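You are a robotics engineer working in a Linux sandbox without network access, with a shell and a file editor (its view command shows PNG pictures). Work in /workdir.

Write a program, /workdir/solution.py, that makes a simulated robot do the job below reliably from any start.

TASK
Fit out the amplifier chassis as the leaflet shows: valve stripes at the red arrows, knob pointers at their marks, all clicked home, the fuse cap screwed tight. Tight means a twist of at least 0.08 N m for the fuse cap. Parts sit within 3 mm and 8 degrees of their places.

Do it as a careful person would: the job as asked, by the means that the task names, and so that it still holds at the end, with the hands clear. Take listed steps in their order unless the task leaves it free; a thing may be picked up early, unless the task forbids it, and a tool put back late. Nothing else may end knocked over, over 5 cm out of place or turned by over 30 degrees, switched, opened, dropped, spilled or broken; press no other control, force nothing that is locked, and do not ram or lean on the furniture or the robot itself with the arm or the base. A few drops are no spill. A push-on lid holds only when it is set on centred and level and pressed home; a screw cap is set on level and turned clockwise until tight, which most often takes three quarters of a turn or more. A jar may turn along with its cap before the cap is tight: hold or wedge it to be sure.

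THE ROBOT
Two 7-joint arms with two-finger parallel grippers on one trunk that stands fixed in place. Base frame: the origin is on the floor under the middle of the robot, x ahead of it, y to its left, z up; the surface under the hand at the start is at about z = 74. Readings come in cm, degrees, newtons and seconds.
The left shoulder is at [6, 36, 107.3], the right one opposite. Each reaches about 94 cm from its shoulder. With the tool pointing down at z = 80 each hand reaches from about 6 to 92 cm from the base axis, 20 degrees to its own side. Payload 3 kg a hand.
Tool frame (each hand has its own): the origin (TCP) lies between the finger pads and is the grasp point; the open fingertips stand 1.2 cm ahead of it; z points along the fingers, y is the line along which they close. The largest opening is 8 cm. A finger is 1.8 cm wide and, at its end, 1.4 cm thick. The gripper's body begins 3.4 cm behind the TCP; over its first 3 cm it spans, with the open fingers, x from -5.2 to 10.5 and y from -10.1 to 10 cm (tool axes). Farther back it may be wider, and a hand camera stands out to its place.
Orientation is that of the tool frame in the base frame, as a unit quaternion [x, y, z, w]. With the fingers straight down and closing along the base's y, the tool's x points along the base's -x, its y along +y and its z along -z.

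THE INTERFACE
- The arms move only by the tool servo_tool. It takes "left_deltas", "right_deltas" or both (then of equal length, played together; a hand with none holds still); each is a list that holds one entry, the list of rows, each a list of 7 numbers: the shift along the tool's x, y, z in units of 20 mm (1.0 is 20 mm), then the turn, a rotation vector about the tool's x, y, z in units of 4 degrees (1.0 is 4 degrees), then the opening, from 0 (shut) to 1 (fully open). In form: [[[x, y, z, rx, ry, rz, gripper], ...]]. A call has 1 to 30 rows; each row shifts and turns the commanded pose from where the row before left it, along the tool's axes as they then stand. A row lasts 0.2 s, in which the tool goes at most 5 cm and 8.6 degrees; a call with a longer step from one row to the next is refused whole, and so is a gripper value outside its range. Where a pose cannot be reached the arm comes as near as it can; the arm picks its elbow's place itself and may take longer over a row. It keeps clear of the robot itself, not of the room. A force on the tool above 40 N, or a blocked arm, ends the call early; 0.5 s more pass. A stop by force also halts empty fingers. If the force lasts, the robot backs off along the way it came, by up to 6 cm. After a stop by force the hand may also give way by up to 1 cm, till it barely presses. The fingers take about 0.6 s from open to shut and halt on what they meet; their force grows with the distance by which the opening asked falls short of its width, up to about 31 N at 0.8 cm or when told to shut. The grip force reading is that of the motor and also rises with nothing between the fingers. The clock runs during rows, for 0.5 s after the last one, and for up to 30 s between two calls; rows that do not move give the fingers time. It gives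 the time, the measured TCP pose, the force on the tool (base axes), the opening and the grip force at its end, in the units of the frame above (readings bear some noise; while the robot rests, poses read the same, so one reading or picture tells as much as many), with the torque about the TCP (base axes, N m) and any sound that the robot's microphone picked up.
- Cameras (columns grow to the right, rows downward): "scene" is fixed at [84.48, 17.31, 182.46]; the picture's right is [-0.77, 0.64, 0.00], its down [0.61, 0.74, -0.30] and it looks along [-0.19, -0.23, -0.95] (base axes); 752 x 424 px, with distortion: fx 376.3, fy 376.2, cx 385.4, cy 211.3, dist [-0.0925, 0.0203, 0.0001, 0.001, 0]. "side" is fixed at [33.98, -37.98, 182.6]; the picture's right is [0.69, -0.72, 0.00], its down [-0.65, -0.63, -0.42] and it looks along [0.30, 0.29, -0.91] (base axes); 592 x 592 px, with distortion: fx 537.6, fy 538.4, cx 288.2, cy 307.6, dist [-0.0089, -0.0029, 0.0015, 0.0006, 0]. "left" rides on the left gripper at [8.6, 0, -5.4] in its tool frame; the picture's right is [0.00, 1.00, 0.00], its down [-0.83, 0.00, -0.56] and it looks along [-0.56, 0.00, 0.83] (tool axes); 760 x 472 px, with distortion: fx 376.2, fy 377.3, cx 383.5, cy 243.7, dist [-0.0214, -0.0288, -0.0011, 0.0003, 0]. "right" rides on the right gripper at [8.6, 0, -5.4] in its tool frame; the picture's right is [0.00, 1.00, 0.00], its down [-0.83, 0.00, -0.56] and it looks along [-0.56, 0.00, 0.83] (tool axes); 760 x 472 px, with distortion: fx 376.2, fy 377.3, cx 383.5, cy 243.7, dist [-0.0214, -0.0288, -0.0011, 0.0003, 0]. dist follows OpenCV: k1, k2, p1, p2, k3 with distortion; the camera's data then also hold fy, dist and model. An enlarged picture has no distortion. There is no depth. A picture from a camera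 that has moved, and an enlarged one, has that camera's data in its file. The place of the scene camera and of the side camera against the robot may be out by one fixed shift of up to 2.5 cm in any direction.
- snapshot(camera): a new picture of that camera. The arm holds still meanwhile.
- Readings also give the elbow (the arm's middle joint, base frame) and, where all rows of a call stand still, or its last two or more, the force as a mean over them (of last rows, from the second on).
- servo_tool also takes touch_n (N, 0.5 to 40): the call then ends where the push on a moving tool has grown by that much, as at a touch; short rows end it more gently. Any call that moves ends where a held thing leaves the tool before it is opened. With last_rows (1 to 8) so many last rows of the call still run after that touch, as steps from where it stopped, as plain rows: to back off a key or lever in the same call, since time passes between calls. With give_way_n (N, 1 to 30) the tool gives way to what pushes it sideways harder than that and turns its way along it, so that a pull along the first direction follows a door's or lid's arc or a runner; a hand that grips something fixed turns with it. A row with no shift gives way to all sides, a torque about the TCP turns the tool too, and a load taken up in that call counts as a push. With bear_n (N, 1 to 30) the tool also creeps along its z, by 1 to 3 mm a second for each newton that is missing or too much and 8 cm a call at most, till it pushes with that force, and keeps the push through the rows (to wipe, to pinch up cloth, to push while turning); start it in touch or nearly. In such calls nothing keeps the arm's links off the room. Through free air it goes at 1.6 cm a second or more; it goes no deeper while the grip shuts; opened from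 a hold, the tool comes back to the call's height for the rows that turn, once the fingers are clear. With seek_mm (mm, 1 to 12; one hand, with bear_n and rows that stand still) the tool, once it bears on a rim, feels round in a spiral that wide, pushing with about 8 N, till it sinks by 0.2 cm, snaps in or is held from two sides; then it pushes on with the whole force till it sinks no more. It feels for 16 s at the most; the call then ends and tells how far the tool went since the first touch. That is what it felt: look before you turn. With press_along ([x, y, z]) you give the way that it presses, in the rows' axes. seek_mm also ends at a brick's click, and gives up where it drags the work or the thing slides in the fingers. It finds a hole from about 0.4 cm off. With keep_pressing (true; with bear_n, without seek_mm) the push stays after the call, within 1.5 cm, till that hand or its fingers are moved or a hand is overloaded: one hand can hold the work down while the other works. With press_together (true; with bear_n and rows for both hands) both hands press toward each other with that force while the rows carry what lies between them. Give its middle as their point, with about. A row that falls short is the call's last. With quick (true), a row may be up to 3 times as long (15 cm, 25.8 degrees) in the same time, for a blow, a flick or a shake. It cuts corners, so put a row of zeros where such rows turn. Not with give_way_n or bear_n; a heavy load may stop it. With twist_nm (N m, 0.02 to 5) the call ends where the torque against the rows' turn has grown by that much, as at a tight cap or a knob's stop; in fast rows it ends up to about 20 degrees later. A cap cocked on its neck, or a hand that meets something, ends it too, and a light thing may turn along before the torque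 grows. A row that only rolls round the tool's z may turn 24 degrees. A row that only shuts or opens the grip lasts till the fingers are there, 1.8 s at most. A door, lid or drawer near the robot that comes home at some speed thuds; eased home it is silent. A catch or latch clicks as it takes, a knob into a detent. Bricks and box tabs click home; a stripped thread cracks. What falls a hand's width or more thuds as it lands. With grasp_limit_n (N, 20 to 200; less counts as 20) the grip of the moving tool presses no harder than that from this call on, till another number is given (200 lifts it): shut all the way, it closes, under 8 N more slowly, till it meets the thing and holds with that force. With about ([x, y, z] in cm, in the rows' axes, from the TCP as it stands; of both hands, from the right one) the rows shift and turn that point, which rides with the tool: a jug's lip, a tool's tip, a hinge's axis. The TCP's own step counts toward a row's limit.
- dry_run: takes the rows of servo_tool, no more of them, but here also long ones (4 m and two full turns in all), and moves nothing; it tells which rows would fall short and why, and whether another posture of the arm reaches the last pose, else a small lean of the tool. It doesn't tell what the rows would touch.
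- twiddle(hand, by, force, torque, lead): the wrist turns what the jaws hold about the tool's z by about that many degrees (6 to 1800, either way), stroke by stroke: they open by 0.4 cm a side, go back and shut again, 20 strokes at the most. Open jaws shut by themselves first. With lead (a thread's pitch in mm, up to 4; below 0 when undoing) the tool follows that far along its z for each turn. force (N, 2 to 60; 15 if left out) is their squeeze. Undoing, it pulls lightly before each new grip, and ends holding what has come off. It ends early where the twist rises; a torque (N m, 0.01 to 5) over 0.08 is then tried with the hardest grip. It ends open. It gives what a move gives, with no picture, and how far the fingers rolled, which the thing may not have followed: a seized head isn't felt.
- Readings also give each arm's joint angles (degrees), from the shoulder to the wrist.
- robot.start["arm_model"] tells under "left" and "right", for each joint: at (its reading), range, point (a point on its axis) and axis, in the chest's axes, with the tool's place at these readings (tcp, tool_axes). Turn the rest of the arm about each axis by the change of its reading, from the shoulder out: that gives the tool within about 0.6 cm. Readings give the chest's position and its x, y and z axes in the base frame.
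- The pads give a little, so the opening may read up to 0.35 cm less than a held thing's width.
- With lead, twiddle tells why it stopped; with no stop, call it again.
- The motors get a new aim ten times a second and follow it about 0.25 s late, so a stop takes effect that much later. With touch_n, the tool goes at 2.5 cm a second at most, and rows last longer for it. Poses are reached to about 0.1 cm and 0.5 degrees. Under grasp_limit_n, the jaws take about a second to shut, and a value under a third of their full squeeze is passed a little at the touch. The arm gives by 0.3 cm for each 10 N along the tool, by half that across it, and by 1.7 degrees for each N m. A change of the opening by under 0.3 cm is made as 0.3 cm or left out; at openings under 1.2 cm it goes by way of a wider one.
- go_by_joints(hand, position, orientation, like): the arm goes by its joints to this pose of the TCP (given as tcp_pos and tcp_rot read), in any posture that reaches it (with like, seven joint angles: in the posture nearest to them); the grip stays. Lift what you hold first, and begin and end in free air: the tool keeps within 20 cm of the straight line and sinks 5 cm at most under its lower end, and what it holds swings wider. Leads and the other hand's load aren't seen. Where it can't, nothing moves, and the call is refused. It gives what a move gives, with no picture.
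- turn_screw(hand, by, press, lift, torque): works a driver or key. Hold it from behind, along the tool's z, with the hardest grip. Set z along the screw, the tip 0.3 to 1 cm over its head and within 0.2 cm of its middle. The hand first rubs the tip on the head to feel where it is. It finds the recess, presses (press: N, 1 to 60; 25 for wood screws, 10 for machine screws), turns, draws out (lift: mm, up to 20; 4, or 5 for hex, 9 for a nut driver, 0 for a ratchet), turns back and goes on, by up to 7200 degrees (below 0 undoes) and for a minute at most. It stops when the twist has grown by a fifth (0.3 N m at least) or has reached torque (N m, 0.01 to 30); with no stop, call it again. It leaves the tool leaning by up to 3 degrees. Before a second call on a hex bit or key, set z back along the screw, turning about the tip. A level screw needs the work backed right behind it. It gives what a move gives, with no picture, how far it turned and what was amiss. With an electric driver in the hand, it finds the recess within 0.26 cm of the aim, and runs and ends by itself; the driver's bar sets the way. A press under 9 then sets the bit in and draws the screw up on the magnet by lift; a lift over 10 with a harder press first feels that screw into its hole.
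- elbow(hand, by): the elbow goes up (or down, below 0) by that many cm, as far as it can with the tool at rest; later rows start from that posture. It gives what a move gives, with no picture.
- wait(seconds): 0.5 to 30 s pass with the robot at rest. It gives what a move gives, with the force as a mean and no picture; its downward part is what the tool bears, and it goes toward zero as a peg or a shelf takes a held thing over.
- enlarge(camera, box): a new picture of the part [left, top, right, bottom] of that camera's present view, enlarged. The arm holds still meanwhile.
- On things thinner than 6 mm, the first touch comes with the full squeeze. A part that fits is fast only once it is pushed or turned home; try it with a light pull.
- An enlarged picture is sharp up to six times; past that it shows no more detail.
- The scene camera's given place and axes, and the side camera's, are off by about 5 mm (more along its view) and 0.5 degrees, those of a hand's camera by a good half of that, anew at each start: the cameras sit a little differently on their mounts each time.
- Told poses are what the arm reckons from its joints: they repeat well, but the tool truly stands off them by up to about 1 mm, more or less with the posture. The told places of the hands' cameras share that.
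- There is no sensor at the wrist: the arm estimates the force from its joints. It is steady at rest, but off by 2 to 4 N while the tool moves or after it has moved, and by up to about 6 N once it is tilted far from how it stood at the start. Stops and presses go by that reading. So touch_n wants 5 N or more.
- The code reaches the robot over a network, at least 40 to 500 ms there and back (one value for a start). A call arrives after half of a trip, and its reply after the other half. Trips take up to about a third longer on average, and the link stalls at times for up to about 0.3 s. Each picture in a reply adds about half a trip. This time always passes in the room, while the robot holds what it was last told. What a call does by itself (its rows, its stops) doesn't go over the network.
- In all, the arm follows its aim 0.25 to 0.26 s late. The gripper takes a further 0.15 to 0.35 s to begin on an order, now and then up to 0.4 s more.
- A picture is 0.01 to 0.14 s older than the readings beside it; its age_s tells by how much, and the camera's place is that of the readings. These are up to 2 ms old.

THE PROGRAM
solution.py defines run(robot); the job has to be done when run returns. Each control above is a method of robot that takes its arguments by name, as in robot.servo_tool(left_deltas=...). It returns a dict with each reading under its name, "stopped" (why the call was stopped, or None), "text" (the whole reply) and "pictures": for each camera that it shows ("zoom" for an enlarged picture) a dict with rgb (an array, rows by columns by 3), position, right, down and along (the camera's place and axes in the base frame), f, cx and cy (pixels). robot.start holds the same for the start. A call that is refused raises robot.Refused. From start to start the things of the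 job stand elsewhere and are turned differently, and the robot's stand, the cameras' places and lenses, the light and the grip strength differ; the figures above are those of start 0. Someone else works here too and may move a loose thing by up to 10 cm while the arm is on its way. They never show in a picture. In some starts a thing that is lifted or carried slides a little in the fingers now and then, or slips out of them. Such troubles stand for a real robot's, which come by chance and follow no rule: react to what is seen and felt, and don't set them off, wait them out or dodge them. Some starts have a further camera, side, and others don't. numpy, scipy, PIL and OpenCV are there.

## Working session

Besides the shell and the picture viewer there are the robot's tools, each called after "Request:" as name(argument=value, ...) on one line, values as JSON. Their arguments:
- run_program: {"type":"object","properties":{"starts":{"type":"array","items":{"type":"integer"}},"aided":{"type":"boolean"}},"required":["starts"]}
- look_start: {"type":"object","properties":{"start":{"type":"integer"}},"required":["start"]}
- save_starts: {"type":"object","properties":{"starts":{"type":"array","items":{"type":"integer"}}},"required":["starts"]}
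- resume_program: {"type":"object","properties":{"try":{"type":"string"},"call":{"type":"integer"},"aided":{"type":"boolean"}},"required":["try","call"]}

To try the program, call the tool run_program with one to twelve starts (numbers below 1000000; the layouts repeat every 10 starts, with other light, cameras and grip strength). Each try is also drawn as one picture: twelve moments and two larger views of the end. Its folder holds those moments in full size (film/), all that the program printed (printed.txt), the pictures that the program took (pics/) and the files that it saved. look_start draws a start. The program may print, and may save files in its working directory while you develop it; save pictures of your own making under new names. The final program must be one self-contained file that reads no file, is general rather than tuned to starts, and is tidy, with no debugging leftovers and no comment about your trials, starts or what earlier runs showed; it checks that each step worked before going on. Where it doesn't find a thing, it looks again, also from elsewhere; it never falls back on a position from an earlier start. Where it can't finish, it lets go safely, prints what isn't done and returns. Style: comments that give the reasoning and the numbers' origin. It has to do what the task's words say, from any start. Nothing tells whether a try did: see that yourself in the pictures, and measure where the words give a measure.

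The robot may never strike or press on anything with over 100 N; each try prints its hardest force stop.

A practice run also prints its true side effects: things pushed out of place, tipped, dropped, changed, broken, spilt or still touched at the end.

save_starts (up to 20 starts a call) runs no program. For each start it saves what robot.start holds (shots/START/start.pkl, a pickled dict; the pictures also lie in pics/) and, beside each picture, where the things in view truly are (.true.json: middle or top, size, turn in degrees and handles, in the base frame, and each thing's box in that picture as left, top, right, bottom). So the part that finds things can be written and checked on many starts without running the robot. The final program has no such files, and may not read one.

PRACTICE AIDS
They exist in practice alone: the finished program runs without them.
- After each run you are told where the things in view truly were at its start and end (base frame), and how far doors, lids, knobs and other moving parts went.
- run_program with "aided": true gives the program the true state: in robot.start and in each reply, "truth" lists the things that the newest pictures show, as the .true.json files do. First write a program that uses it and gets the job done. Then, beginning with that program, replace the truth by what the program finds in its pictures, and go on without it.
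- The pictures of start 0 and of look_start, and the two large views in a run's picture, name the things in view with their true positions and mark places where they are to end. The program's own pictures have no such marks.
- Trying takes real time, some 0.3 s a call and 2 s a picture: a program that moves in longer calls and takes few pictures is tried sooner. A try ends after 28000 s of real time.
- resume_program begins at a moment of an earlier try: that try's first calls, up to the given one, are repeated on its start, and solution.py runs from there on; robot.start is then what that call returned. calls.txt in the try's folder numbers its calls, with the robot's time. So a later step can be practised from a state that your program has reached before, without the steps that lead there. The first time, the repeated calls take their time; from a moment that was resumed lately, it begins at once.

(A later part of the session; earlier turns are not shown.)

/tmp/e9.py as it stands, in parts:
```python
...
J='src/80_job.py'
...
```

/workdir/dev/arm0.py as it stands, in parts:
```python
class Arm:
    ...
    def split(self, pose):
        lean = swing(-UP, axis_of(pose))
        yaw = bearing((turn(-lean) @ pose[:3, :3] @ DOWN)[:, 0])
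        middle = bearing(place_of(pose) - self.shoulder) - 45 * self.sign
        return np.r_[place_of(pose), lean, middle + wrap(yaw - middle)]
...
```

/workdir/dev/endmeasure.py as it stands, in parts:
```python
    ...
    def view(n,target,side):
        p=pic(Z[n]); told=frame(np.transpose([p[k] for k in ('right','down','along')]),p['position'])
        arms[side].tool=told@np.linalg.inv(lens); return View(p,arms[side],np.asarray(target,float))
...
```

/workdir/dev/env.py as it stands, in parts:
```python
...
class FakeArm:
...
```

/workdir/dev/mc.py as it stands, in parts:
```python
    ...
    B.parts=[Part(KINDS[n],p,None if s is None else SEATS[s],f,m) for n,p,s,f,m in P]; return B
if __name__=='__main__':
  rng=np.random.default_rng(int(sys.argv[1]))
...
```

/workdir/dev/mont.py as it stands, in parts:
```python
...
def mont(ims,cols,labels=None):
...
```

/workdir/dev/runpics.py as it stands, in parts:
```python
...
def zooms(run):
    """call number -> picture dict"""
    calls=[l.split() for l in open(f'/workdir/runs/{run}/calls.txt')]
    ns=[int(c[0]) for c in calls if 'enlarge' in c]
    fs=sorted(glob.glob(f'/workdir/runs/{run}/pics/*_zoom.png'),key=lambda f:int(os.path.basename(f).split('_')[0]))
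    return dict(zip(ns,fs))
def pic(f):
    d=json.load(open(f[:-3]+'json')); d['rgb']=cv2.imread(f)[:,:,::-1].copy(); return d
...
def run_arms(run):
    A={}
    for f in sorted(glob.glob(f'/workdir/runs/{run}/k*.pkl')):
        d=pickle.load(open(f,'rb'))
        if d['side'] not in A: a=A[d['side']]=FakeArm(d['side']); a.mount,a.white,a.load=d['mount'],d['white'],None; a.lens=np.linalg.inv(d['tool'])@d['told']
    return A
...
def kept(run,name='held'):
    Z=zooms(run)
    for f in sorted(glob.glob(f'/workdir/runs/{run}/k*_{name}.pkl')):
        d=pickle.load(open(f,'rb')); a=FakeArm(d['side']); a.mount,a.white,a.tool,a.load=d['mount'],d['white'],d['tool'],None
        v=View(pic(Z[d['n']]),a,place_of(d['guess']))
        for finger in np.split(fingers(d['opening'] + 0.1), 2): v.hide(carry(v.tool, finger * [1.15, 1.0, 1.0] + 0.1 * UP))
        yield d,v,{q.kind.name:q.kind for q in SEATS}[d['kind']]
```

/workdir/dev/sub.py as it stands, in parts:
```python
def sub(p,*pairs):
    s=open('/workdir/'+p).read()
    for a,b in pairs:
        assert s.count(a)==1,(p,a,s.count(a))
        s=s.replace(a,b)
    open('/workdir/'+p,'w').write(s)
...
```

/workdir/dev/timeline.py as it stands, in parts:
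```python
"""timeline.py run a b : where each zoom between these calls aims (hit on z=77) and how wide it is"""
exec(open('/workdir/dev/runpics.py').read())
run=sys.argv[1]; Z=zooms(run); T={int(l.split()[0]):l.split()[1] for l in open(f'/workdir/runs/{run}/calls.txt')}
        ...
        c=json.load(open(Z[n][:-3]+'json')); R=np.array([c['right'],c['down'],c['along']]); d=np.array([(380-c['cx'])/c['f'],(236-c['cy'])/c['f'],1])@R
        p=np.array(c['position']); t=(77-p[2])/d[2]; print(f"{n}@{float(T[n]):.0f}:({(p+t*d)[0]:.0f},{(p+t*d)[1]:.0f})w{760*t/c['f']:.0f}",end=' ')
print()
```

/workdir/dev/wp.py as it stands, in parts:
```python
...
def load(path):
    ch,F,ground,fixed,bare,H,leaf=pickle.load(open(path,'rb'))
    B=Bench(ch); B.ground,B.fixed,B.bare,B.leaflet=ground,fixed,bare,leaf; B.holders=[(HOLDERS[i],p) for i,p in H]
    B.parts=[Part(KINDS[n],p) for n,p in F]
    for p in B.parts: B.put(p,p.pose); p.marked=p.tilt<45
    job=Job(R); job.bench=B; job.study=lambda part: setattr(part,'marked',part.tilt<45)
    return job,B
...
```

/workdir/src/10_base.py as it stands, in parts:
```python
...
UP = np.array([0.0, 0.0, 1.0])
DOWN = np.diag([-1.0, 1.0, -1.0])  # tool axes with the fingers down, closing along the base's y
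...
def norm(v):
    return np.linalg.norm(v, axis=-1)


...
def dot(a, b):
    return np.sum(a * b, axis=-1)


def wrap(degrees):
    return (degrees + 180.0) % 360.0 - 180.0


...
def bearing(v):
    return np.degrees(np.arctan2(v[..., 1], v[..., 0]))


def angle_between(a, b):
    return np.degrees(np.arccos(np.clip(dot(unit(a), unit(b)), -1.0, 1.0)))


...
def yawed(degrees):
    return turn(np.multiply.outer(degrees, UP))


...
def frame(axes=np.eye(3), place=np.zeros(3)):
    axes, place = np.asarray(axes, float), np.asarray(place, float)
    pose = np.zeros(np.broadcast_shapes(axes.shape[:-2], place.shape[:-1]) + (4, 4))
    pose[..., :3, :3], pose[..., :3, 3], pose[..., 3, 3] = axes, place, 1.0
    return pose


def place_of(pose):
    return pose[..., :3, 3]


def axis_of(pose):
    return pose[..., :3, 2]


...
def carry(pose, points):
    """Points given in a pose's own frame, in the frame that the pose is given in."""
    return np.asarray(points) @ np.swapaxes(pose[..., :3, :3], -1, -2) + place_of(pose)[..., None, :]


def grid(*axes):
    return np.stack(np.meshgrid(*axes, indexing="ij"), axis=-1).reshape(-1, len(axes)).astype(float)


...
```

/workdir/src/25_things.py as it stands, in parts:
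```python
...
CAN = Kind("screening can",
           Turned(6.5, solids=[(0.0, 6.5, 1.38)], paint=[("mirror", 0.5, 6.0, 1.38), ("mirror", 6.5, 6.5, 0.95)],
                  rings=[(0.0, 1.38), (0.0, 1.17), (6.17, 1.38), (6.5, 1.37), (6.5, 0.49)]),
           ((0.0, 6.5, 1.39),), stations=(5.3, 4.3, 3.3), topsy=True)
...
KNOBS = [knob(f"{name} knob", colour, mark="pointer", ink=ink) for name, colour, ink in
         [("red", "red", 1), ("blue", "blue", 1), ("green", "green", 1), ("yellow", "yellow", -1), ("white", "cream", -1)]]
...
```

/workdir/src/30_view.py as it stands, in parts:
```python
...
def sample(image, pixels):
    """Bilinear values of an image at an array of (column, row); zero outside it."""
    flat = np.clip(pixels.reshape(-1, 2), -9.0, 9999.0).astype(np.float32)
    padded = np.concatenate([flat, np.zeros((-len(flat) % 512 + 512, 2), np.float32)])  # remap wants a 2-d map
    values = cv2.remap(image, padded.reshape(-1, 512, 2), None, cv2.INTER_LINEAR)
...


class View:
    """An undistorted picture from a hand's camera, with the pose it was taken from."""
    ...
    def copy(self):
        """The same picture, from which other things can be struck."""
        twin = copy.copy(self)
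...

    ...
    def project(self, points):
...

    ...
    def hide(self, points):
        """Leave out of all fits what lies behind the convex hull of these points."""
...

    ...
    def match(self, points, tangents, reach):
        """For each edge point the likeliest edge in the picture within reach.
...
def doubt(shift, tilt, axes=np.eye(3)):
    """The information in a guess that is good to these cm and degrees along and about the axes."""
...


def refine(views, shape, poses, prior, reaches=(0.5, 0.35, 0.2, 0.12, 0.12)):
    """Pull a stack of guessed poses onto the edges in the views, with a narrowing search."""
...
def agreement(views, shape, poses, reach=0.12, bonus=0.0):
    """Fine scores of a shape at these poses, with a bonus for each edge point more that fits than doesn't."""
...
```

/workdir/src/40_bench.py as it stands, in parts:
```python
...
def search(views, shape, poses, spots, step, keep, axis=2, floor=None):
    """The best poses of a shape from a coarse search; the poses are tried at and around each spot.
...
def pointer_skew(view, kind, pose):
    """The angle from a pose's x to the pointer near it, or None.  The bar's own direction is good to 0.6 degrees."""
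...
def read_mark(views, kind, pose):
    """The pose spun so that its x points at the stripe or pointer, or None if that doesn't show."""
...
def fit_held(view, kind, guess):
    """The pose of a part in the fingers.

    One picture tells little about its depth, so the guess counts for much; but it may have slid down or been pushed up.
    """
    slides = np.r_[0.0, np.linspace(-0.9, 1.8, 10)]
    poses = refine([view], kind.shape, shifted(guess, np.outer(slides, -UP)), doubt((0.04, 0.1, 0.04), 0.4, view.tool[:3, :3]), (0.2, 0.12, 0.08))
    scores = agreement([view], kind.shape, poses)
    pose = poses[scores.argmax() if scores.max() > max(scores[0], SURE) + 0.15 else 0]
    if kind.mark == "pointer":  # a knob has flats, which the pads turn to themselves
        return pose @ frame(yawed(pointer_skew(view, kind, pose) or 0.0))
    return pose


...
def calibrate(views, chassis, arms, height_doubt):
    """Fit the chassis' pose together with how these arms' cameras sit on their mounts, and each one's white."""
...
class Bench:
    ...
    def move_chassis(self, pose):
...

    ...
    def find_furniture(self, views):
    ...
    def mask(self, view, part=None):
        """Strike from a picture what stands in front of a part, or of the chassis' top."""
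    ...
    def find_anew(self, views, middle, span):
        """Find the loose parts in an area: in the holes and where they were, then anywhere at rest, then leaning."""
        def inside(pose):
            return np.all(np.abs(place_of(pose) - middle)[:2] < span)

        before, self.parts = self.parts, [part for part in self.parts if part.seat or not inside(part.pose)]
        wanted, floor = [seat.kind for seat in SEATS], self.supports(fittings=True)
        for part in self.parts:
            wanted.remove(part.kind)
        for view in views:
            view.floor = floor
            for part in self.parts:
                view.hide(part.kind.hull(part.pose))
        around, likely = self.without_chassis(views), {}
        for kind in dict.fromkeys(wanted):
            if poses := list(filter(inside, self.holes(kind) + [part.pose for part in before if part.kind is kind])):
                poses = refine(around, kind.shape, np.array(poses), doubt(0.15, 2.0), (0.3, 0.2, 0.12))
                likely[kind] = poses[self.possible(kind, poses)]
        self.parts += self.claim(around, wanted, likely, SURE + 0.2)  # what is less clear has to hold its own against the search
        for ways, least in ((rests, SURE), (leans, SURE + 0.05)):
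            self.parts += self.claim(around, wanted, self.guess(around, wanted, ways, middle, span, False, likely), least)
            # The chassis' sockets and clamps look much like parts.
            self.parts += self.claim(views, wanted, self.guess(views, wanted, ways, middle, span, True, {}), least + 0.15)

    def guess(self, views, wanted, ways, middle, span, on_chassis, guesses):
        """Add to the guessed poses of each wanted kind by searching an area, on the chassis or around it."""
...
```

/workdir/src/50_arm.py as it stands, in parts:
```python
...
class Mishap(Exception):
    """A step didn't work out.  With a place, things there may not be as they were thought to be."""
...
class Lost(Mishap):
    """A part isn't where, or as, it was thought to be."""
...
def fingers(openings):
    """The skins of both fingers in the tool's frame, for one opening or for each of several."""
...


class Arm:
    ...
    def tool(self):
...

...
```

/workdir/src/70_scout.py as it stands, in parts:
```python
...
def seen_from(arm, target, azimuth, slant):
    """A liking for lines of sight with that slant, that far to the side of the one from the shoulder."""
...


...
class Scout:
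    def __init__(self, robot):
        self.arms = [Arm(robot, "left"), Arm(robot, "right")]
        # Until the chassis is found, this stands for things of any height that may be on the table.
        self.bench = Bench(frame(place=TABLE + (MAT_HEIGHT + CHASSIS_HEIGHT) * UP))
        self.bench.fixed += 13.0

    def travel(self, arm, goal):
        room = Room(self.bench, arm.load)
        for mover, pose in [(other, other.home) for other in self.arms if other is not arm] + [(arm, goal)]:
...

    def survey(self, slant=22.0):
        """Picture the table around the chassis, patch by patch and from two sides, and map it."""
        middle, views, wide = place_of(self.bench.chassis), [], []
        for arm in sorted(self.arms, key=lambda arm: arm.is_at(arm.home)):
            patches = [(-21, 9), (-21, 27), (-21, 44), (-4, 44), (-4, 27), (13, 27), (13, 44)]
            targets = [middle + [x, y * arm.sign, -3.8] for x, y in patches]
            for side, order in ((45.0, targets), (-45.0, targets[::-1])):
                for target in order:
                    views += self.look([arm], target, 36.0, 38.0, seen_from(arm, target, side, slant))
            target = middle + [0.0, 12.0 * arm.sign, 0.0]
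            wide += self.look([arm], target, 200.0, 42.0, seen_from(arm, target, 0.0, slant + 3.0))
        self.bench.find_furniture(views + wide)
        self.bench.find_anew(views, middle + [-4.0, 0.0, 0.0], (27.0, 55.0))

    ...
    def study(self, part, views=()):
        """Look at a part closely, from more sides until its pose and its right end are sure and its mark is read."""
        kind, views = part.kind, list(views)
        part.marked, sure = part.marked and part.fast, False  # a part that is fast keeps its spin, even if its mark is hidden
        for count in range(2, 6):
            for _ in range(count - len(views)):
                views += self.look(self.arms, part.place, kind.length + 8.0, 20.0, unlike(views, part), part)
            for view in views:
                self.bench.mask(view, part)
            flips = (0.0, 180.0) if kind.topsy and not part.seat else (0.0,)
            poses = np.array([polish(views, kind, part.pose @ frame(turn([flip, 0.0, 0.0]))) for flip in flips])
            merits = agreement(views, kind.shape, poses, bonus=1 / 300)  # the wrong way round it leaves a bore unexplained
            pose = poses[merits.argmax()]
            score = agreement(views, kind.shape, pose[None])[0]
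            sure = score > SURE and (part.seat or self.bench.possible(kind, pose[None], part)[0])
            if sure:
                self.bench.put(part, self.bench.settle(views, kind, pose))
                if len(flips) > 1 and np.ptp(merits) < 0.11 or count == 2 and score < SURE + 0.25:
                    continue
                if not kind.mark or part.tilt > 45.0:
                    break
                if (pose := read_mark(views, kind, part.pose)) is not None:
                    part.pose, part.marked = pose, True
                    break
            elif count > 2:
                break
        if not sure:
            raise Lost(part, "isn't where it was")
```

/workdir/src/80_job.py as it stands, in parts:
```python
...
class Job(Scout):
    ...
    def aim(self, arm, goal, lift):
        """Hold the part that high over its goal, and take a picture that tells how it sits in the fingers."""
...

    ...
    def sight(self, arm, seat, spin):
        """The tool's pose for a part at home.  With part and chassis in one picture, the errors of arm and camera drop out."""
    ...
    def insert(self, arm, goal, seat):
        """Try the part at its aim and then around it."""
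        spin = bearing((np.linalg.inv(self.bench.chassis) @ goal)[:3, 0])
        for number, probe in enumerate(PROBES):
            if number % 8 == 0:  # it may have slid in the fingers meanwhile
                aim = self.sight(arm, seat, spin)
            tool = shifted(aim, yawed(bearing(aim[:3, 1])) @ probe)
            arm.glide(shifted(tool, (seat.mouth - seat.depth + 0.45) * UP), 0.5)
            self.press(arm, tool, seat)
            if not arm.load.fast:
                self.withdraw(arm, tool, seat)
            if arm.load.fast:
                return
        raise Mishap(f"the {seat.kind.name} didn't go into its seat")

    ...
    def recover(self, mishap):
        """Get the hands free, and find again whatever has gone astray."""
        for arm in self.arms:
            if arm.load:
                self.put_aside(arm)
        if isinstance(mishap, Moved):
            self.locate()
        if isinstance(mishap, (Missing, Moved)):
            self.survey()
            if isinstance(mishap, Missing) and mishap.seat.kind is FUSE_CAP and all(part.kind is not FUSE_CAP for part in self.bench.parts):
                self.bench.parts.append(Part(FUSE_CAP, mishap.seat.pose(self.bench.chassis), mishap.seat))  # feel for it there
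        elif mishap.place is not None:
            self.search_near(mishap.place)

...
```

```bash
cd /workdir && cat > dev/replay.py <<'E'
"""offline replay of a run's set-up and first survey from its pictures"""
exec(open('/workdir/dev/runpics.py').read())
np.set_printoptions(precision=2,suppress=True,linewidth=200)
LENS=frame(np.transpose([[0,1,0],[-0.829,0,-0.5592],[-0.5592,0,0.829]]),[8.6,0,-5.4])
def mkview(p,arm,z=76.5,opening=8.0):
    told=frame(np.transpose([p[k] for k in ('right','down','along')]),p['position']); arm.tool=told@np.linalg.inv(LENS)
    d=told[:3,:3]@[(380-p['cx'])/p['f'],(236-p['cy'])/p['f'],1]; target=place_of(told)+(z-told[2,3])/d[2]*d
    v=View(p,arm,target); v.target=target
    for finger in np.split(fingers(opening+0.1),2): v.hide(carry(v.tool,finger*[1.15,1,1]+0.1*UP))
    return v
def replay(run,x,y):
    Z=zooms(run); ns=sorted(Z); arms=[FakeArm('left'),FakeArm('right')]
    for a in arms: a.load=None
    bench=Bench(frame(place=[x,y,79.3]))
    cal=[mkview(pic(Z[n]),arms[k//4],79.3) for k,n in enumerate(ns[1:9])]
    for v in cal: bench.mask(v)
    bench.move_chassis(calibrate(cal,bench.chassis,arms,0.002))
    views,wide=[],[]
    for k,n in enumerate(ns[9:39]):
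        p=pic(Z[n]); side=mkview(pic(Z[ns[9+15*(k//15)+1]]),arms[0]).target[1]<y
        v=mkview(p,arms[int(side)],75.5); v.n=n; (wide if k%15==14 else views).append(v)
    bench.find_furniture(views+wide)
    return bench,arms,views,Z
def describe(bench,views=None):
    for p in bench.parts: print('  ',p.kind.name,p.place,f'tilt {p.tilt:.0f}/{bearing(axis_of(p.pose)):.0f}',getattr(p,'score',''))
if __name__=='__main__' and len(sys.argv)>3:
    bench,arms,views,Z=replay(sys.argv[1],float(sys.argv[2]),float(sys.argv[3]))
    _claim=Bench.claim
    def claim(self,views,wanted,guesses,least):
        print('claim',least,{k.name:[(place_of(p).round(1).tolist(),round(float(s),2)) for p,s in zip(g,agreement(views,k.shape,g))] for k,g in guesses.items() if k is CAN and k in wanted})
        r=_claim(self,views,wanted,guesses,least); print('  ->',[p.kind.name for p in r]); return r
    Bench.claim=claim
    t=time.time(); bench.find_anew([v.copy() for v in views],place_of(bench.chassis)+[-4,0,0],(27,55)); print(time.time()-t); describe(bench)
    print(bench.leaflet)
E
export OMP_NUM_THREADS=1; python3 dev/replay.py 034_start102 71.5 -1
```

```text
claim 0.65 {}
  -> ['rectifier valve', 'output valve', 'small valve', 'small valve', 'fuse']
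claim 0.45 {'screening can': [([81.5, -38.1, 78.0], 0.88), ([75.6, -28.9, 76.2], 0.84), ([72.0, 21.6, 77.6], 0.74), ([81.5, -38.1, 77.9], 0.69), ([75.6, -29.1, 76.1], 0.7)]}
  -> ['filter capacitor', 'filter capacitor', 'output valve', 'screening can', 'screening can', 'small valve', 'fuse cap', 'white knob', 'green knob', 'blue knob', 'red knob', 'yellow knob']
claim 0.6 {'screening can': [([64.8, -9.8, 80.7], 0.71), ([64.9, -9.7, 80.5], 0.73), ([62.7, -13.9, 80.6], 0.73)]}
  -> ['screening can']
claim 0.5 {}
  -> []
claim 0.65 {}
  -> []
45.23193359375
   rectifier valve [79.99 35.91 78.87] tilt 0/76 
   output valve [79.99 28.93 79.67] tilt 0/156 
   small valve [70.96 28.92 78.12] tilt 0/-138 
   small valve [70.96 35.94 78.12] tilt 0/138 
   fuse [ 70.99 -40.05  76.39] tilt 0/-134 
   filter capacitor [ 52.28 -21.19  75.71] tilt 90/-141 
   filter capacitor [ 66.55 -21.24  76.51] tilt 90/-177 
   output valve [71.86 21.59 77.48] tilt 92/-174 
   screening can [ 81.5  -38.05  78.05] tilt 0/122 
   screening can [ 75.6  -28.86  76.18] tilt 90/83 
   small valve [62.76 24.89 75.75] tilt 90/-139 
   fuse cap [ 65.24 -50.42  75.08] tilt 0/-4 
   white knob [45.27 28.39 74.9 ] tilt 0/130 
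   green knob [60.68 33.71 75.7 ] tilt 0/-174 
   blue knob [56.28 19.72 75.7 ] tilt 0/-173 
   red knob [ 53.34 -33.53  75.08] tilt 90/-175 
   yellow knob [ 54.57 -27.41  75.15] tilt 90/114 
   screening can [64.88 -9.71 80.47] tilt 85/4 
[[ 89.77 -56.16  75.14]
 [ 89.15 -14.17  74.97]
 [103.97 -13.84 100.68]
 [104.59 -55.83 100.86]]
```

```bash
cd /workdir && python3 - <<'E'
exec(open('/workdir/dev/sub.py').read())
sub('src/40_bench.py',
 ('''            self.parts += self.claim(around, wanted, self.guess(around, wanted, ways, middle, span, False, likely), least)
''', '''            while found := self.claim(around, wanted, self.guess(around, wanted, ways, middle, span, False, likely), least):
                self.parts += found  # once struck from the pictures, these no longer crowd out the guesses for the rest
'''),
 ('''    if kind.mark == "pointer":  # a knob has flats, which the pads turn to themselves
        return pose @ frame(yawed(pointer_skew(view, kind, pose) or 0.0))
    return pose
''', '''    # A knob has flats, which the pads turn to themselves, and it may turn farther as it slides.
    for spin in (0.0, 15.0, -15.0, 30.0, -30.0, 45.0, -45.0) if kind.mark == "pointer" else ():
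        if (skew := pointer_skew(view, kind, pose @ frame(yawed(spin)))) is not None:
            return pose @ frame(yawed(spin + skew))
    return pose
'''))
sub('src/70_scout.py',
 ('''        self.bench.fixed += 13.0
''', '''        self.bench.fixed += 13.0
        self.vantages = itertools.cycle([(45.0, 22.0), (70.0, 29.0), (30.0, 15.0)])  # azimuth and slant of each survey's pictures
        self.misses = 0                                                              # close looks in a row that found no part
'''),
 ('''    def survey(self, slant=22.0):
        """Picture the table around the chassis, patch by patch and from two sides, and map it."""
        middle, views, wide = place_of(self.bench.chassis), [], []
''', '''    def survey(self):
        """Picture the table around the chassis, patch by patch and from two sides, other ones each time, and map it."""
        middle, views, wide = place_of(self.bench.chassis), [], []
        azimuth, slant = next(self.vantages)
'''),
 ('''((45.0, targets), (-45.0, targets[::-1]))''', '''((azimuth, targets), (-azimuth, targets[::-1]))'''),
 ('''seen_from(arm, target, 0.0, slant + 3.0)''', '''seen_from(arm, target, 0.0, 25.0)'''),
 ('''        if not sure:
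            raise Lost(part, "isn't where it was")''', '''        self.misses = 0 if sure else self.misses + 1
        if not sure:
            raise Lost(part, "isn't where it was")'''))
sub('src/80_job.py',
 ('''        spin = bearing((np.linalg.inv(self.bench.chassis) @ goal)[:3, 0])
''', '''        spin, planned = bearing((np.linalg.inv(self.bench.chassis) @ goal)[:3, 0]), goal @ np.linalg.inv(arm.hold)
'''),
 ('''                aim = self.sight(arm, seat, spin)
''', '''                aim = self.sight(arm, seat, spin)
                if angle_between(aim[:3, 1], planned[:3, 1]) > 12.0:  # the ends of the gripper's body would swing 2 cm off their course
                    raise Mishap(f"the {seat.kind.name} has turned in the fingers")
'''),
 ('''        if isinstance(mishap, (Missing, Moved)):
            self.survey()
''', '''        if isinstance(mishap, (Missing, Moved)) or self.misses > 2:  # a search nearby then only turns up things that look like it
            self.misses = 0
            self.survey()
'''))
E
cat > /tmp/t_held.py <<'E'
exec(open('/workdir/dev/replay.py').read().split("if __name__")[0])
import collections
C=collections.Counter()
for run in sorted(os.path.basename(d) for d in glob.glob('/workdir/runs/03[0-3]_start*')):
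    for d,v,kind in kept(run):
        if kind.mark!='pointer': continue
        pose=refine([v],kind.shape,d['guess'][None],doubt((0.04,0.1,0.04),0.4,v.tool[:3,:3]),(0.2,0.12,0.08))[0]
        r=[(s,pointer_skew(v,kind,pose@frame(yawed(s)))) for s in (0.,15.,-15.,30.,-30.,45.,-45.)]
        r=[(s,round(float(s+k),1)) for s,k in r if k is not None]
        C['none' if not r else 'zero' if r[0][0]==0 else 'other']+=1
        if not r or r[0][0]!=0 or abs(r[0][1])>7 or np.ptp([k for _,k in r])>3: print(run,d['n'],kind.name,f"tilt {angle_between(axis_of(pose),UP):.0f}",r,[ (t['yaw'],t['tilt']) for t in d['truth'] or [] if t['name'].startswith(kind.name.split()[0]+' p')],f'{bearing(pose[:3,0]):.0f}')
print(C)
E
export OMP_NUM_THREADS=1; python3 /tmp/t_held.py; python3 dev/replay.py 034_start102 71.5 -1
```

```text
030_start11 623 blue knob tilt 0 [] [(-90.0, 0)] -0
030_start11 669 green knob tilt 0 [] [(-90.0, 0)] 0
030_start13 737 blue knob tilt 0 [] [(-88.0, 0)] 0
030_start13 761 green knob tilt 0 [] [(-90.0, 0)] -0
030_start13 818 white knob tilt 0 [] [] 0
030_start14 1053 red knob tilt 1 [] [(-90.0, 1)] -1
030_start14 1100 blue knob tilt 0 [] [(-90.0, 0)] -0
030_start14 1211 green knob tilt 0 [] [(-90.0, 1)] 0
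030_start14 1233 yellow knob tilt 0 [] [] 140
030_start14 1249 yellow knob tilt 0 [] [] -0
030_start15 740 white knob tilt 0 [] [] -0
030_start19 765 red knob tilt 0 [] [(-89.0, 2)] 0
030_start19 792 blue knob tilt 0 [(0.0, 0.1), (15.0, 1.0), (-15.0, -2.4)] [(-88.0, 1)] 0
030_start19 838 yellow knob tilt 0 [] [] 50
031_start11 814 white knob tilt 90 [(-15.0, -32.4), (-30.0, -32.9), (-45.0, -32.7)] [] 65
031_start11 835 white knob tilt 0 [] [] 80
031_start13 782 blue knob tilt 0 [] [(-88.0, 0)] 0
031_start13 806 green knob tilt 0 [] [(-91.0, 0)] -0
031_start14 664 yellow knob tilt 0 [(0.0, -17.1), (-15.0, -17.1), (-30.0, -16.9)] [] -0
032_start22 623 red knob tilt 90 [] [(134.0, 90)] -61
032_start22 643 red knob tilt 1 [] [(128.0, 2)] 70
032_start22 742 yellow knob tilt 0 [] [] -30
032_start22 766 yellow knob tilt 0 [] [] -150
032_start22 790 yellow knob tilt 0 [] [] -120
032_start22 812 yellow knob tilt 90 [] [] -180
032_start22 828 yellow knob tilt 0 [] [] 151
032_start26 684 blue knob tilt 0 [] [(44.0, 7)] 130
032_start26 768 yellow knob tilt 0 [(0.0, -17.5), (-15.0, -17.4), (-30.0, -17.2)] [] -0
032_start27 606 blue knob tilt 0 [] [(-91.0, 0)] -0
032_start27 627 green knob tilt 0 [] [(-90.0, 0)] -0
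033_start23 691 blue knob tilt 0 [] [(-86.0, 0)] -0
033_start25 658 blue knob tilt 0 [(0.0, -14.1), (-15.0, -13.8), (-30.0, -14.3)] [(-105.0, 1)] -0
033_start25 680 green knob tilt 0 [(0.0, 16.0), (15.0, 16.3), (30.0, 16.0)] [(-74.0, 0)] -0
033_start39 625 green knob tilt 0 [] [(-110.0, 0)] 0
033_start39 655 green knob tilt 0 [(-15.0, -19.6), (-30.0, -20.3)] [(-109.0, 0)] 0
033_start39 721 yellow knob tilt 0 [] [] 50
Counter({'zero': 82, 'none': 29, 'other': 2})
claim 0.65 {}
  -> ['rectifier valve', 'output valve', 'small valve', 'small valve', 'fuse']
claim 0.45 {'screening can': [([81.5, -38.1, 78.0], 0.88), ([75.6, -28.9, 76.2], 0.84), ([72.0, 21.6, 77.6], 0.74), ([81.5, -38.1, 77.9], 0.69), ([75.6, -29.1, 76.1], 0.7)]}
  -> ['filter capacitor', 'filter capacitor', 'output valve', 'screening can', 'screening can', 'small valve', 'fuse cap', 'white knob', 'green knob', 'blue knob', 'red knob', 'yellow knob']
claim 0.45 {'screening can': [([85.4, -28.3, 76.2], 0.82), ([85.3, -28.1, 76.1], 0.73), ([85.4, -28.3, 76.2], 0.82), ([81.5, -38.1, 78.0], 0.0), ([75.6, -28.9, 76.2], 0.0), ([72.0, 21.6, 77.6], 0.0), ([81.5, -38.1, 77.9], 0.0), ([75.6, -29.1, 76.1], 0.0)]}
  -> ['screening can']
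claim 0.45 {}
  -> []
claim 0.6 {}
  -> []
claim 0.5 {}
  -> []
claim 0.65 {}
  -> []
48.035361766815186
   rectifier valve [79.99 35.91 78.87] tilt 0/76 
   output valve [79.99 28.93 79.67] tilt 0/156 
   small valve [70.96 28.92 78.12] tilt 0/-138 
   small valve [70.96 35.94 78.12] tilt 0/138 
   fuse [ 70.99 -40.05  76.39] tilt 0/-134 
   filter capacitor [ 52.28 -21.19  75.71] tilt 90/-141 
   filter capacitor [ 66.55 -21.24  76.51] tilt 90/-177 
   output valve [71.86 21.59 77.48] tilt 92/-174 
   screening can [ 81.5  -38.05  78.05] tilt 0/122 
   screening can [ 75.6  -28.86  76.18] tilt 90/83 
   small valve [62.76 24.89 75.75] tilt 90/-139 
   fuse cap [ 65.24 -50.42  75.08] tilt 0/-4 
   white knob [45.27 28.39 74.9 ] tilt 0/130 
   green knob [60.68 33.71 75.7 ] tilt 0/-174 
   blue knob [56.28 19.72 75.7 ] tilt 0/-173 
   red knob [ 53.34 -33.53  75.08] tilt 90/-175 
   yellow knob [ 54.57 -27.41  75.15] tilt 90/114 
   screening can [ 85.35 -28.26  76.19] tilt 90/-79 
[[ 89.77 -56.16  75.14]
 [ 89.15 -14.17  74.97]
 [103.97 -13.84 100.68]
 [104.59 -55.83 100.86]]
```

```bash
cd /workdir && cat > /tmp/t_held2.py <<'E'
exec(open('/workdir/dev/replay.py').read().split("if __name__")[0])
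D=[]
for run in sorted(os.path.basename(d) for d in glob.glob('/workdir/runs/03[0-3]_start*')):
    for d,v,kind in kept(run):
        if kind.mark!='pointer': continue
        pose=refine([v],kind.shape,d['guess'][None],doubt((0.04,0.1,0.04),0.4,v.tool[:3,:3]),(0.2,0.12,0.08))[0]
        t=[t for t in d['truth'] or [] if t['name'].startswith(kind.name.split()[0]+' p')]
        v.slopes=None
        D.append(dict(run=run,n=d['n'],kind=kind.name,pose=pose,rgb=v.rgb,f=v.f,centre=v.centre,camera=v.camera,clear=v.clear,truth=wrap(t[0]['yaw']+90-bearing(pose[:3,0])) if t else None))
Z=zooms('035_start107')
pickle.dump(D,open('/tmp/held.pkl','wb'))
E
export OMP_NUM_THREADS=1; python3 /tmp/t_held2.py; cat > /tmp/t_held3.py <<'E'
exec(open('/workdir/dev/replay.py').read().split("if __name__")[0])
D=pickle.load(open('/tmp/held.pkl','rb')); K={k.name:k for k in KNOBS}
class V(View):
    def __init__(s,d): s.__dict__.update({k:d[k] for k in('rgb','f','centre','clear')}); s.cam=d['camera']
    camera=property(lambda s:s.cam)
ims=[];L=[]
for d in D:
    v,kind,pose=V(d),K[d['kind']],d['pose']
    if angle_between(axis_of(pose),UP)>20: continue
    if all(pointer_skew(v,kind,pose@frame(yawed(s))) is None for s in (0.,15.,-15.,30.,-30.)):
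        g=np.linspace(1.5,-1.5,130); im=sample(v.rgb,v.project(carry(pose,grid(g,g,[0.9])))).reshape(130,130,3)[:,:,::-1]
        ims.append((255*(im/max(im.max(),1))**0.7).astype('u1')); L.append(f"{d['run'][9:]} {d['n']} {90-angle_between(axis_of(pose),place_of(v.camera)-place_of(pose)-0.9*UP):.0f}")
cv2.imwrite('/workdir/pics/a.png',mont(ims,9,L))
E
python3 /tmp/t_held3.py
```

```text
(no output)
```

View /workdir/pics/a.png

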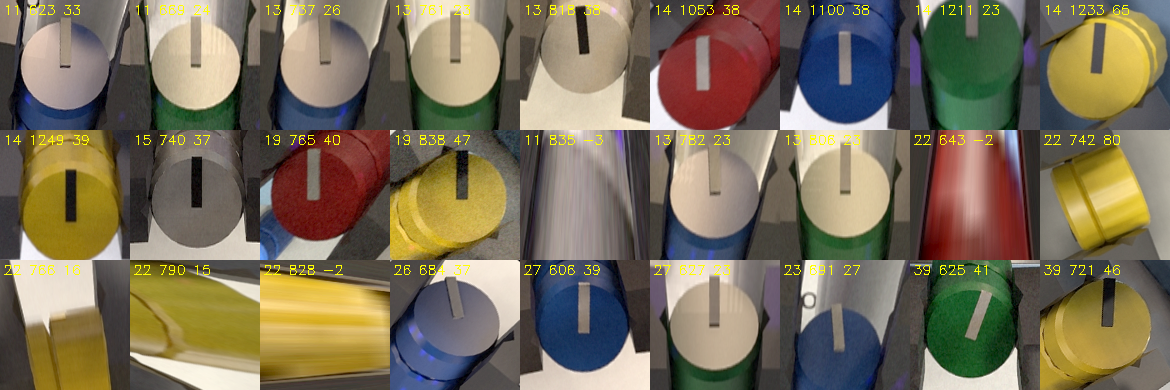

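```bash
cd /workdir && cat > /tmp/t_held4.py <<'E'
exec(open('/workdir/dev/replay.py').read().split("if __name__")[0])
D=pickle.load(open('/tmp/held.pkl','rb')); K={k.name:k for k in KNOBS}
class V(View):
    def __init__(s,d): s.__dict__.update({k:d[k] for k in('rgb','f','centre','clear')}); s.cam=d['camera']
    camera=property(lambda s:s.cam)
def skew2(view,kind,pose):
    angles=np.arange(-45.0,45.1,1.0)
    points=carry(pose@frame(yawed(angles)),grid(np.linspace(0.15,0.9,11),np.linspace(-0.6,0.6,61),[kind.length/2]))
    values=np.log(sample(view.rgb,view.project(points))+np.float32(20)).reshape(len(angles),11,61,3).mean(1)
    slopes=values[:,3:]-values[:,:-3]
    bars=-dot(slopes[:,12:],slopes[:,:-12]).min(1)
    peak=np.maximum(bars-0.7*bars.max(),0.0)*(np.abs(angles-angles[bars.argmax()])<10)
    return peak@angles/max(peak.sum(),1e-9),np.sqrt(max(bars.max(),0)),bars.max()/max(np.median(bars),1e-6)
E=[]
for d in D:
    v,kind,pose=V(d),K[d['kind']],d['pose']
    old=pointer_skew(v,kind,pose); s,c,r=skew2(v,kind,pose); el=90-angle_between(axis_of(pose),place_of(v.camera)-place_of(pose)-0.9*UP)
    if old is not None: E.append((s-old,c,r,np.nan if d['truth'] is None else s-d['truth'],np.nan if d['truth'] is None else old-d['truth']))
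    if old is None or abs(s-old)>1.5: print(d['run'],d['n'],d['kind'],f"tilt {angle_between(axis_of(pose),UP):.0f} el {el:.0f} old {old and round(old,1)} new {s:.1f} c {c:.2f} r {r:.1f} truth {d['truth'] and round(d['truth'],1)}")
E=np.array(E); print(np.nanmean(E,0),np.nanstd(E,0),np.nanmin(E,0))
E
export OMP_NUM_THREADS=1; python3 /tmp/t_held4.py
```

```text
030_start11 623 blue knob tilt 0 el 33 old None new 0.6 c 0.23 r 21.0 truth 0.0
030_start11 669 green knob tilt 0 el 24 old None new -0.2 c 0.73 r 29.3 truth -0.4
030_start13 737 blue knob tilt 0 el 26 old None new 6.6 c 0.21 r 8.5 truth 1.6
030_start13 761 green knob tilt 0 el 23 old None new -0.0 c 0.76 r 40.5 truth 0.2
030_start13 818 white knob tilt 0 el 38 old None new 5.2 c 1.95 r 19.2 truth None
030_start14 1053 red knob tilt 1 el 38 old None new 2.3 c 0.44 r 2.7 truth 0.6
030_start14 1100 blue knob tilt 0 el 38 old None new 1.1 c 0.71 r 8.1 truth 0.0
030_start14 1211 green knob tilt 0 el 23 old None new 6.4 c 0.24 r 1.6 truth -0.1
030_start14 1233 yellow knob tilt 0 el 65 old None new -4.7 c 1.16 r 21.5 truth None
030_start14 1249 yellow knob tilt 0 el 39 old None new -1.0 c 0.81 r 7.7 truth None
030_start15 740 white knob tilt 0 el 37 old None new -0.4 c 1.67 r 17.6 truth None
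030_start19 765 red knob tilt 0 el 40 old None new 0.1 c 0.83 r 9.3 truth 0.7
030_start19 838 yellow knob tilt 0 el 47 old None new -1.0 c 0.88 r 10.6 truth None
031_start11 814 white knob tilt 90 el 61 old None new -33.0 c 1.88 r 82.9 truth None
031_start11 835 white knob tilt 0 el -3 old None new -1.0 c 0.10 r 8.4 truth None
031_start13 782 blue knob tilt 0 el 23 old None new 3.3 c 0.18 r 5.5 truth 1.9
031_start13 806 green knob tilt 0 el 23 old None new -0.5 c 0.62 r 39.8 truth -0.8
032_start20 716 red knob tilt 0 el 32 old -1.3 new -6.1 c 0.77 r 5.8 truth -0.7
032_start22 623 red knob tilt 90 el 43 old None new 31.0 c 0.04 r 3.2 truth -75.2
032_start22 643 red knob tilt 1 el -2 old None new -1.9 c 0.13 r 2.5 truth 147.8
032_start22 742 yellow knob tilt 0 el 80 old None new 37.5 c 0.25 r 8.5 truth None
032_start22 766 yellow knob tilt 0 el 16 old None new 38.8 c 0.23 r 8.1 truth None
032_start22 790 yellow knob tilt 0 el 15 old None new 39.3 c 0.41 r 327.2 truth None
032_start22 812 yellow knob tilt 90 el 42 old None new -13.2 c 0.08 r 5.1 truth None
032_start22 828 yellow knob tilt 0 el -2 old None new 42.5 c 0.03 r 2.1 truth None
032_start26 684 blue knob tilt 0 el 37 old None new 12.0 c 0.67 r 42.8 truth 4.0
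032_start27 606 blue knob tilt 0 el 39 old None new -0.6 c 1.30 r 21.9 truth -0.7
032_start27 627 green knob tilt 0 el 23 old None new -0.0 c 0.84 r 33.6 truth 0.0
033_start23 691 blue knob tilt 0 el 27 old None new 4.5 c 0.43 r 5.6 truth 4.2
033_start24 615 green knob tilt 0 el 63 old -3.8 new -1.0 c 1.02 r 28.5 truth 0.0
033_start39 625 green knob tilt 0 el 41 old None new -19.9 c 1.35 r 17.3 truth -20.2
033_start39 655 green knob tilt 0 el 41 old None new -18.9 c 1.44 r 19.3 truth -19.2
033_start39 721 yellow knob tilt 0 el 46 old None new -3.7 c 1.01 r 16.4 truth None
[ 0.    1.45 23.73  0.   -0.01] [0.75 0.34 7.29 0.92 0.87] [-4.78  0.72  5.75 -5.46 -3.78]
```

```bash
cd /workdir && cat > /tmp/t_held5.py <<'E'
exec(open('/tmp/t_held4.py').read().split('def skew2')[0])
def skew2(view,kind,pose,mode,lo=0.15,hi=0.9,step=3):
    angles=np.arange(-45.0,45.1,1.0)
    points=carry(pose@frame(yawed(angles)),grid(np.linspace(lo,hi,11),np.linspace(-0.6,0.6,61),[kind.length/2]))
    values=np.log(sample(view.rgb,view.project(points))+np.float32(20)).reshape(len(angles),11,61,3)
    slopes=values[:,:,step:]-values[:,:,:-step]
    slopes=np.median(slopes,1) if 'med' in mode else slopes.mean(1)
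    if 'w' in mode: bars=np.max([-dot(slopes[:,w:],slopes[:,:-w]).min(1) for w in range(9,16)],0)
    else: bars=np.sqrt((dot(slopes,slopes)**2).sum(1))
    peak=np.maximum(bars-0.7*bars.max(),0.0)*(np.abs(angles-angles[bars.argmax()])<10)
    return peak@angles/max(peak.sum(),1e-9),np.sqrt(max(bars.max(),0)),bars.max()/max(np.median(bars),1e-6)
for mode,lo,hi,step in (('w',.15,.9,3),('w',.15,.9,2),('wmed',.15,.9,2),('r',.15,.9,2),('w',0.0,1.0,2),('wmed',0.0,1.0,2),('w',0.25,.85,2)):
    E=[];J=[]
    for d in D:
        v,kind,pose=V(d),K[d['kind']],d['pose']
        old=pointer_skew(v,kind,pose); s,c,r=skew2(v,kind,pose,mode,lo,hi,step)
        junk=(d['run'][9:],d['n']) in [('11',835),('22',623),('22',643),('22',742),('22',766),('22',790),('22',812),('22',828)]
        ref=d['truth'] if d['truth'] is not None else old
        if junk: J.append(f'{c:.2f}/{r:.0f}')
        elif ref is not None: E.append((s-ref,c,r,d['n']))
    E=np.array(E); print(mode,lo,hi,step,'std',E[:,0].std().round(2),'bad',[f'{int(e[3])}:{e[0]:.1f} c{e[1]:.2f} r{e[2]:.0f}' for e in E if abs(e[0])>2],'\n    low c',np.sort(E[:,1])[:8],'low r',np.sort(E[:,2])[:8],'junk',J)
E
export OMP_NUM_THREADS=1; python3 /tmp/t_held5.py
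```

```text
w 0.15 0.9 3 std 0.92 bad ['737:-2.4 c0.23 r8', '684:8.0 c0.67 r39'] 
    low c [0.23 0.25 0.29 0.31 0.43 0.62 0.67 0.73] low r [ 2.52  5.12  7.38  7.57 12.21 14.13 15.38 16.74] junk ['0.11/5', '0.05/2', '0.15/2', '0.37/9', '0.25/7', '0.52/308', '0.08/3', '0.05/3']
w 0.15 0.9 2 std 0.91 bad ['737:-2.4 c0.23 r12', '684:7.8 c0.65 r51'] 
    low c [0.23 0.25 0.26 0.29 0.41 0.54 0.56 0.65] low r [ 3.43  8.12  8.65 11.71 18.76 19.57 19.85 20.7 ] junk ['0.10/6', '0.05/3', '0.11/3', '0.32/13', '0.18/5', '0.39/309', '0.07/3', '0.04/4']
wmed 0.15 0.9 2 std 1.95 bad ['1211:-15.2 c0.11 r3', '684:7.6 c0.67 r556', '691:7.8 c0.14 r6'] 
    low c [0.11 0.14 0.21 0.23 0.3  0.56 0.67 0.68] low r [ 3.31  5.92 39.91 56.95 68.43 69.07 76.98 84.96] junk ['0.11/6', '0.05/2', '0.11/2', '0.40/62', '0.07/22', '0.45/225', '0.04/2', '0.04/8']
r 0.15 0.9 2 std 0.96 bad ['1211:-4.2 c0.33 r2', '684:7.6 c1.00 r34'] 
    low c [0.33 0.55 0.58 0.75 0.76 0.81 0.83 0.87] low r [ 1.83  4.58  4.81  6.53  9.05  9.81  9.95 10.09] junk ['0.17/2', '0.09/2', '0.33/2', '0.56/5', '0.50/2', '0.61/164', '0.40/13', '0.13/2']
w 0.0 1.0 2 std 0.86 bad ['684:7.6 c0.48 r20'] 
    low c [0.23 0.25 0.26 0.29 0.46 0.48 0.53 0.59] low r [ 5.28  5.39  5.55  9.91 12.03 12.89 20.23 27.15] junk ['0.08/5', '0.08/3', '0.10/3', '0.34/16', '0.18/6', '0.34/131', '0.13/5', '0.07/4']
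wmed 0.0 1.0 2 std 1.08 bad ['1211:5.1 c0.09 r3', '684:7.7 c0.63 r678', '691:3.6 c0.19 r11'] 
    low c [0.09 0.19 0.21 0.21 0.29 0.57 0.63 0.67] low r [  3.09  11.16  38.79  55.88  78.03  81.55 104.03 110.53] junk ['0.09/4', '0.06/2', '0.11/2', '0.42/93', '0.06/22', '0.41/189', '0.04/2', '0.04/3']
w 0.25 0.85 2 std 0.95 bad ['737:-2.6 c0.22 r15', '684:7.7 c0.71 r47'] 
    low c [0.22 0.25 0.27 0.31 0.33 0.55 0.56 0.67] low r [ 2.41  5.7   6.73 12.9  13.44 14.63 14.79 14.99] junk ['0.12/9', '0.05/2', '0.11/2', '0.31/12', '0.18/24', '0.42/399', '0.07/6', '0.03/3']
```

```bash
cd /workdir && cat > /tmp/t_study.py <<'E'
exec(open('/workdir/dev/replay.py').read().split("if __name__")[0])
def skew2(view,kind,pose):
    angles=np.arange(-45.0,45.1,1.0)
    points=carry(pose@frame(yawed(angles)),grid(np.linspace(0,1,11),np.linspace(-0.6,0.6,61),[kind.length/2]))
    values=np.log(sample(view.rgb,view.project(points))+np.float32(20)).reshape(len(angles),11,61,3).mean(1)
    slopes=values[:,2:]-values[:,:-2]
    bars=np.max([-dot(slopes[:,w:],slopes[:,:-w]).min(1) for w in range(9,16)],0)
    peak=np.maximum(bars-0.7*bars.max(),0.0)*(np.abs(angles-angles[bars.argmax()])<10)
    return peak@angles/max(peak.sum(),1e-9),np.sqrt(max(bars.max(),0)),bars.max()/max(np.median(bars),1e-6)
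K={k.name:k for k in KNOBS}; R=[]
for run in sorted(os.path.basename(d) for d in glob.glob('/workdir/runs/03[1-3]_start*')):
    Z=zooms(run); A=run_arms(run)
    for l in open(f'/workdir/runs/{run}/printed.txt'):
        m=re.match(r'\s+study #(\d+)-(\d+) (\w+ knob) views.*?\[(.*?)\] tilt ([\d.]+)/(-?\d+) spin (-?[\d.]+) marked (\w+)',l)
        if not m: continue
        P=np.array(m[4].split(),float); tilt,to,spin=map(float,m.group(5,6,7)); kind=K[m[3]]
        if 10<tilt<170: continue
        pose=frame(yawed(spin),P); t=re.search(r'truth .* yaw (-?[\d.]+)',l)
        for n in Z:
            if int(m[1])<=n<=int(m[2]):
                best=None
                for a in A.values():
                    v=mkview(pic(Z[n]),a,P[2]); s=agreement([v],kind.shape,pose[None] if tilt<10 else (pose@frame(DOWN))[None],0.06)[0]
                    if best is None or s>best[0]: best=s,v
                v=best[1]
                if norm(v.target-P)>2: continue
                if tilt>170: R.append((run,n,'flip',max(skew2(v,kind,pose@frame(yawed(q)))[1] for q in (0,90,180,270)),read_mark([v],kind,pose) is not None)); print(R[-1]); continue
                old=pointer_skew(v,kind,pose); s,c,r=skew2(v,kind,pose); tr=wrap(float(t[1])+90-spin) if t else None
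                R.append((run,n,'up',old,s,c,r,tr))
                if m[8]!='True' or abs(s-(tr if tr is not None else old or 0))>2.5 or c<0.3: print(run,n,kind.name,m[8],old and round(old,1),f'{s:.1f} c{c:.2f} r{r:.0f}',tr)
U=[r for r in R if r[2]=='up']; print(len(U),'old none',sum(r[3] is None for r in U),'std old',np.std([r[3]-r[7] for r in U if r[3] is not None and r[7] is not None]),'std new',np.std([r[4]-r[7] for r in U if r[7] is not None and r[5]>0.2]))
E
export OMP_NUM_THREADS=1; timeout 550 python3 /tmp/t_study.py
```

```text
384 old none 4 std old 0.3947923583996527 std new 0.30216383185431733
```

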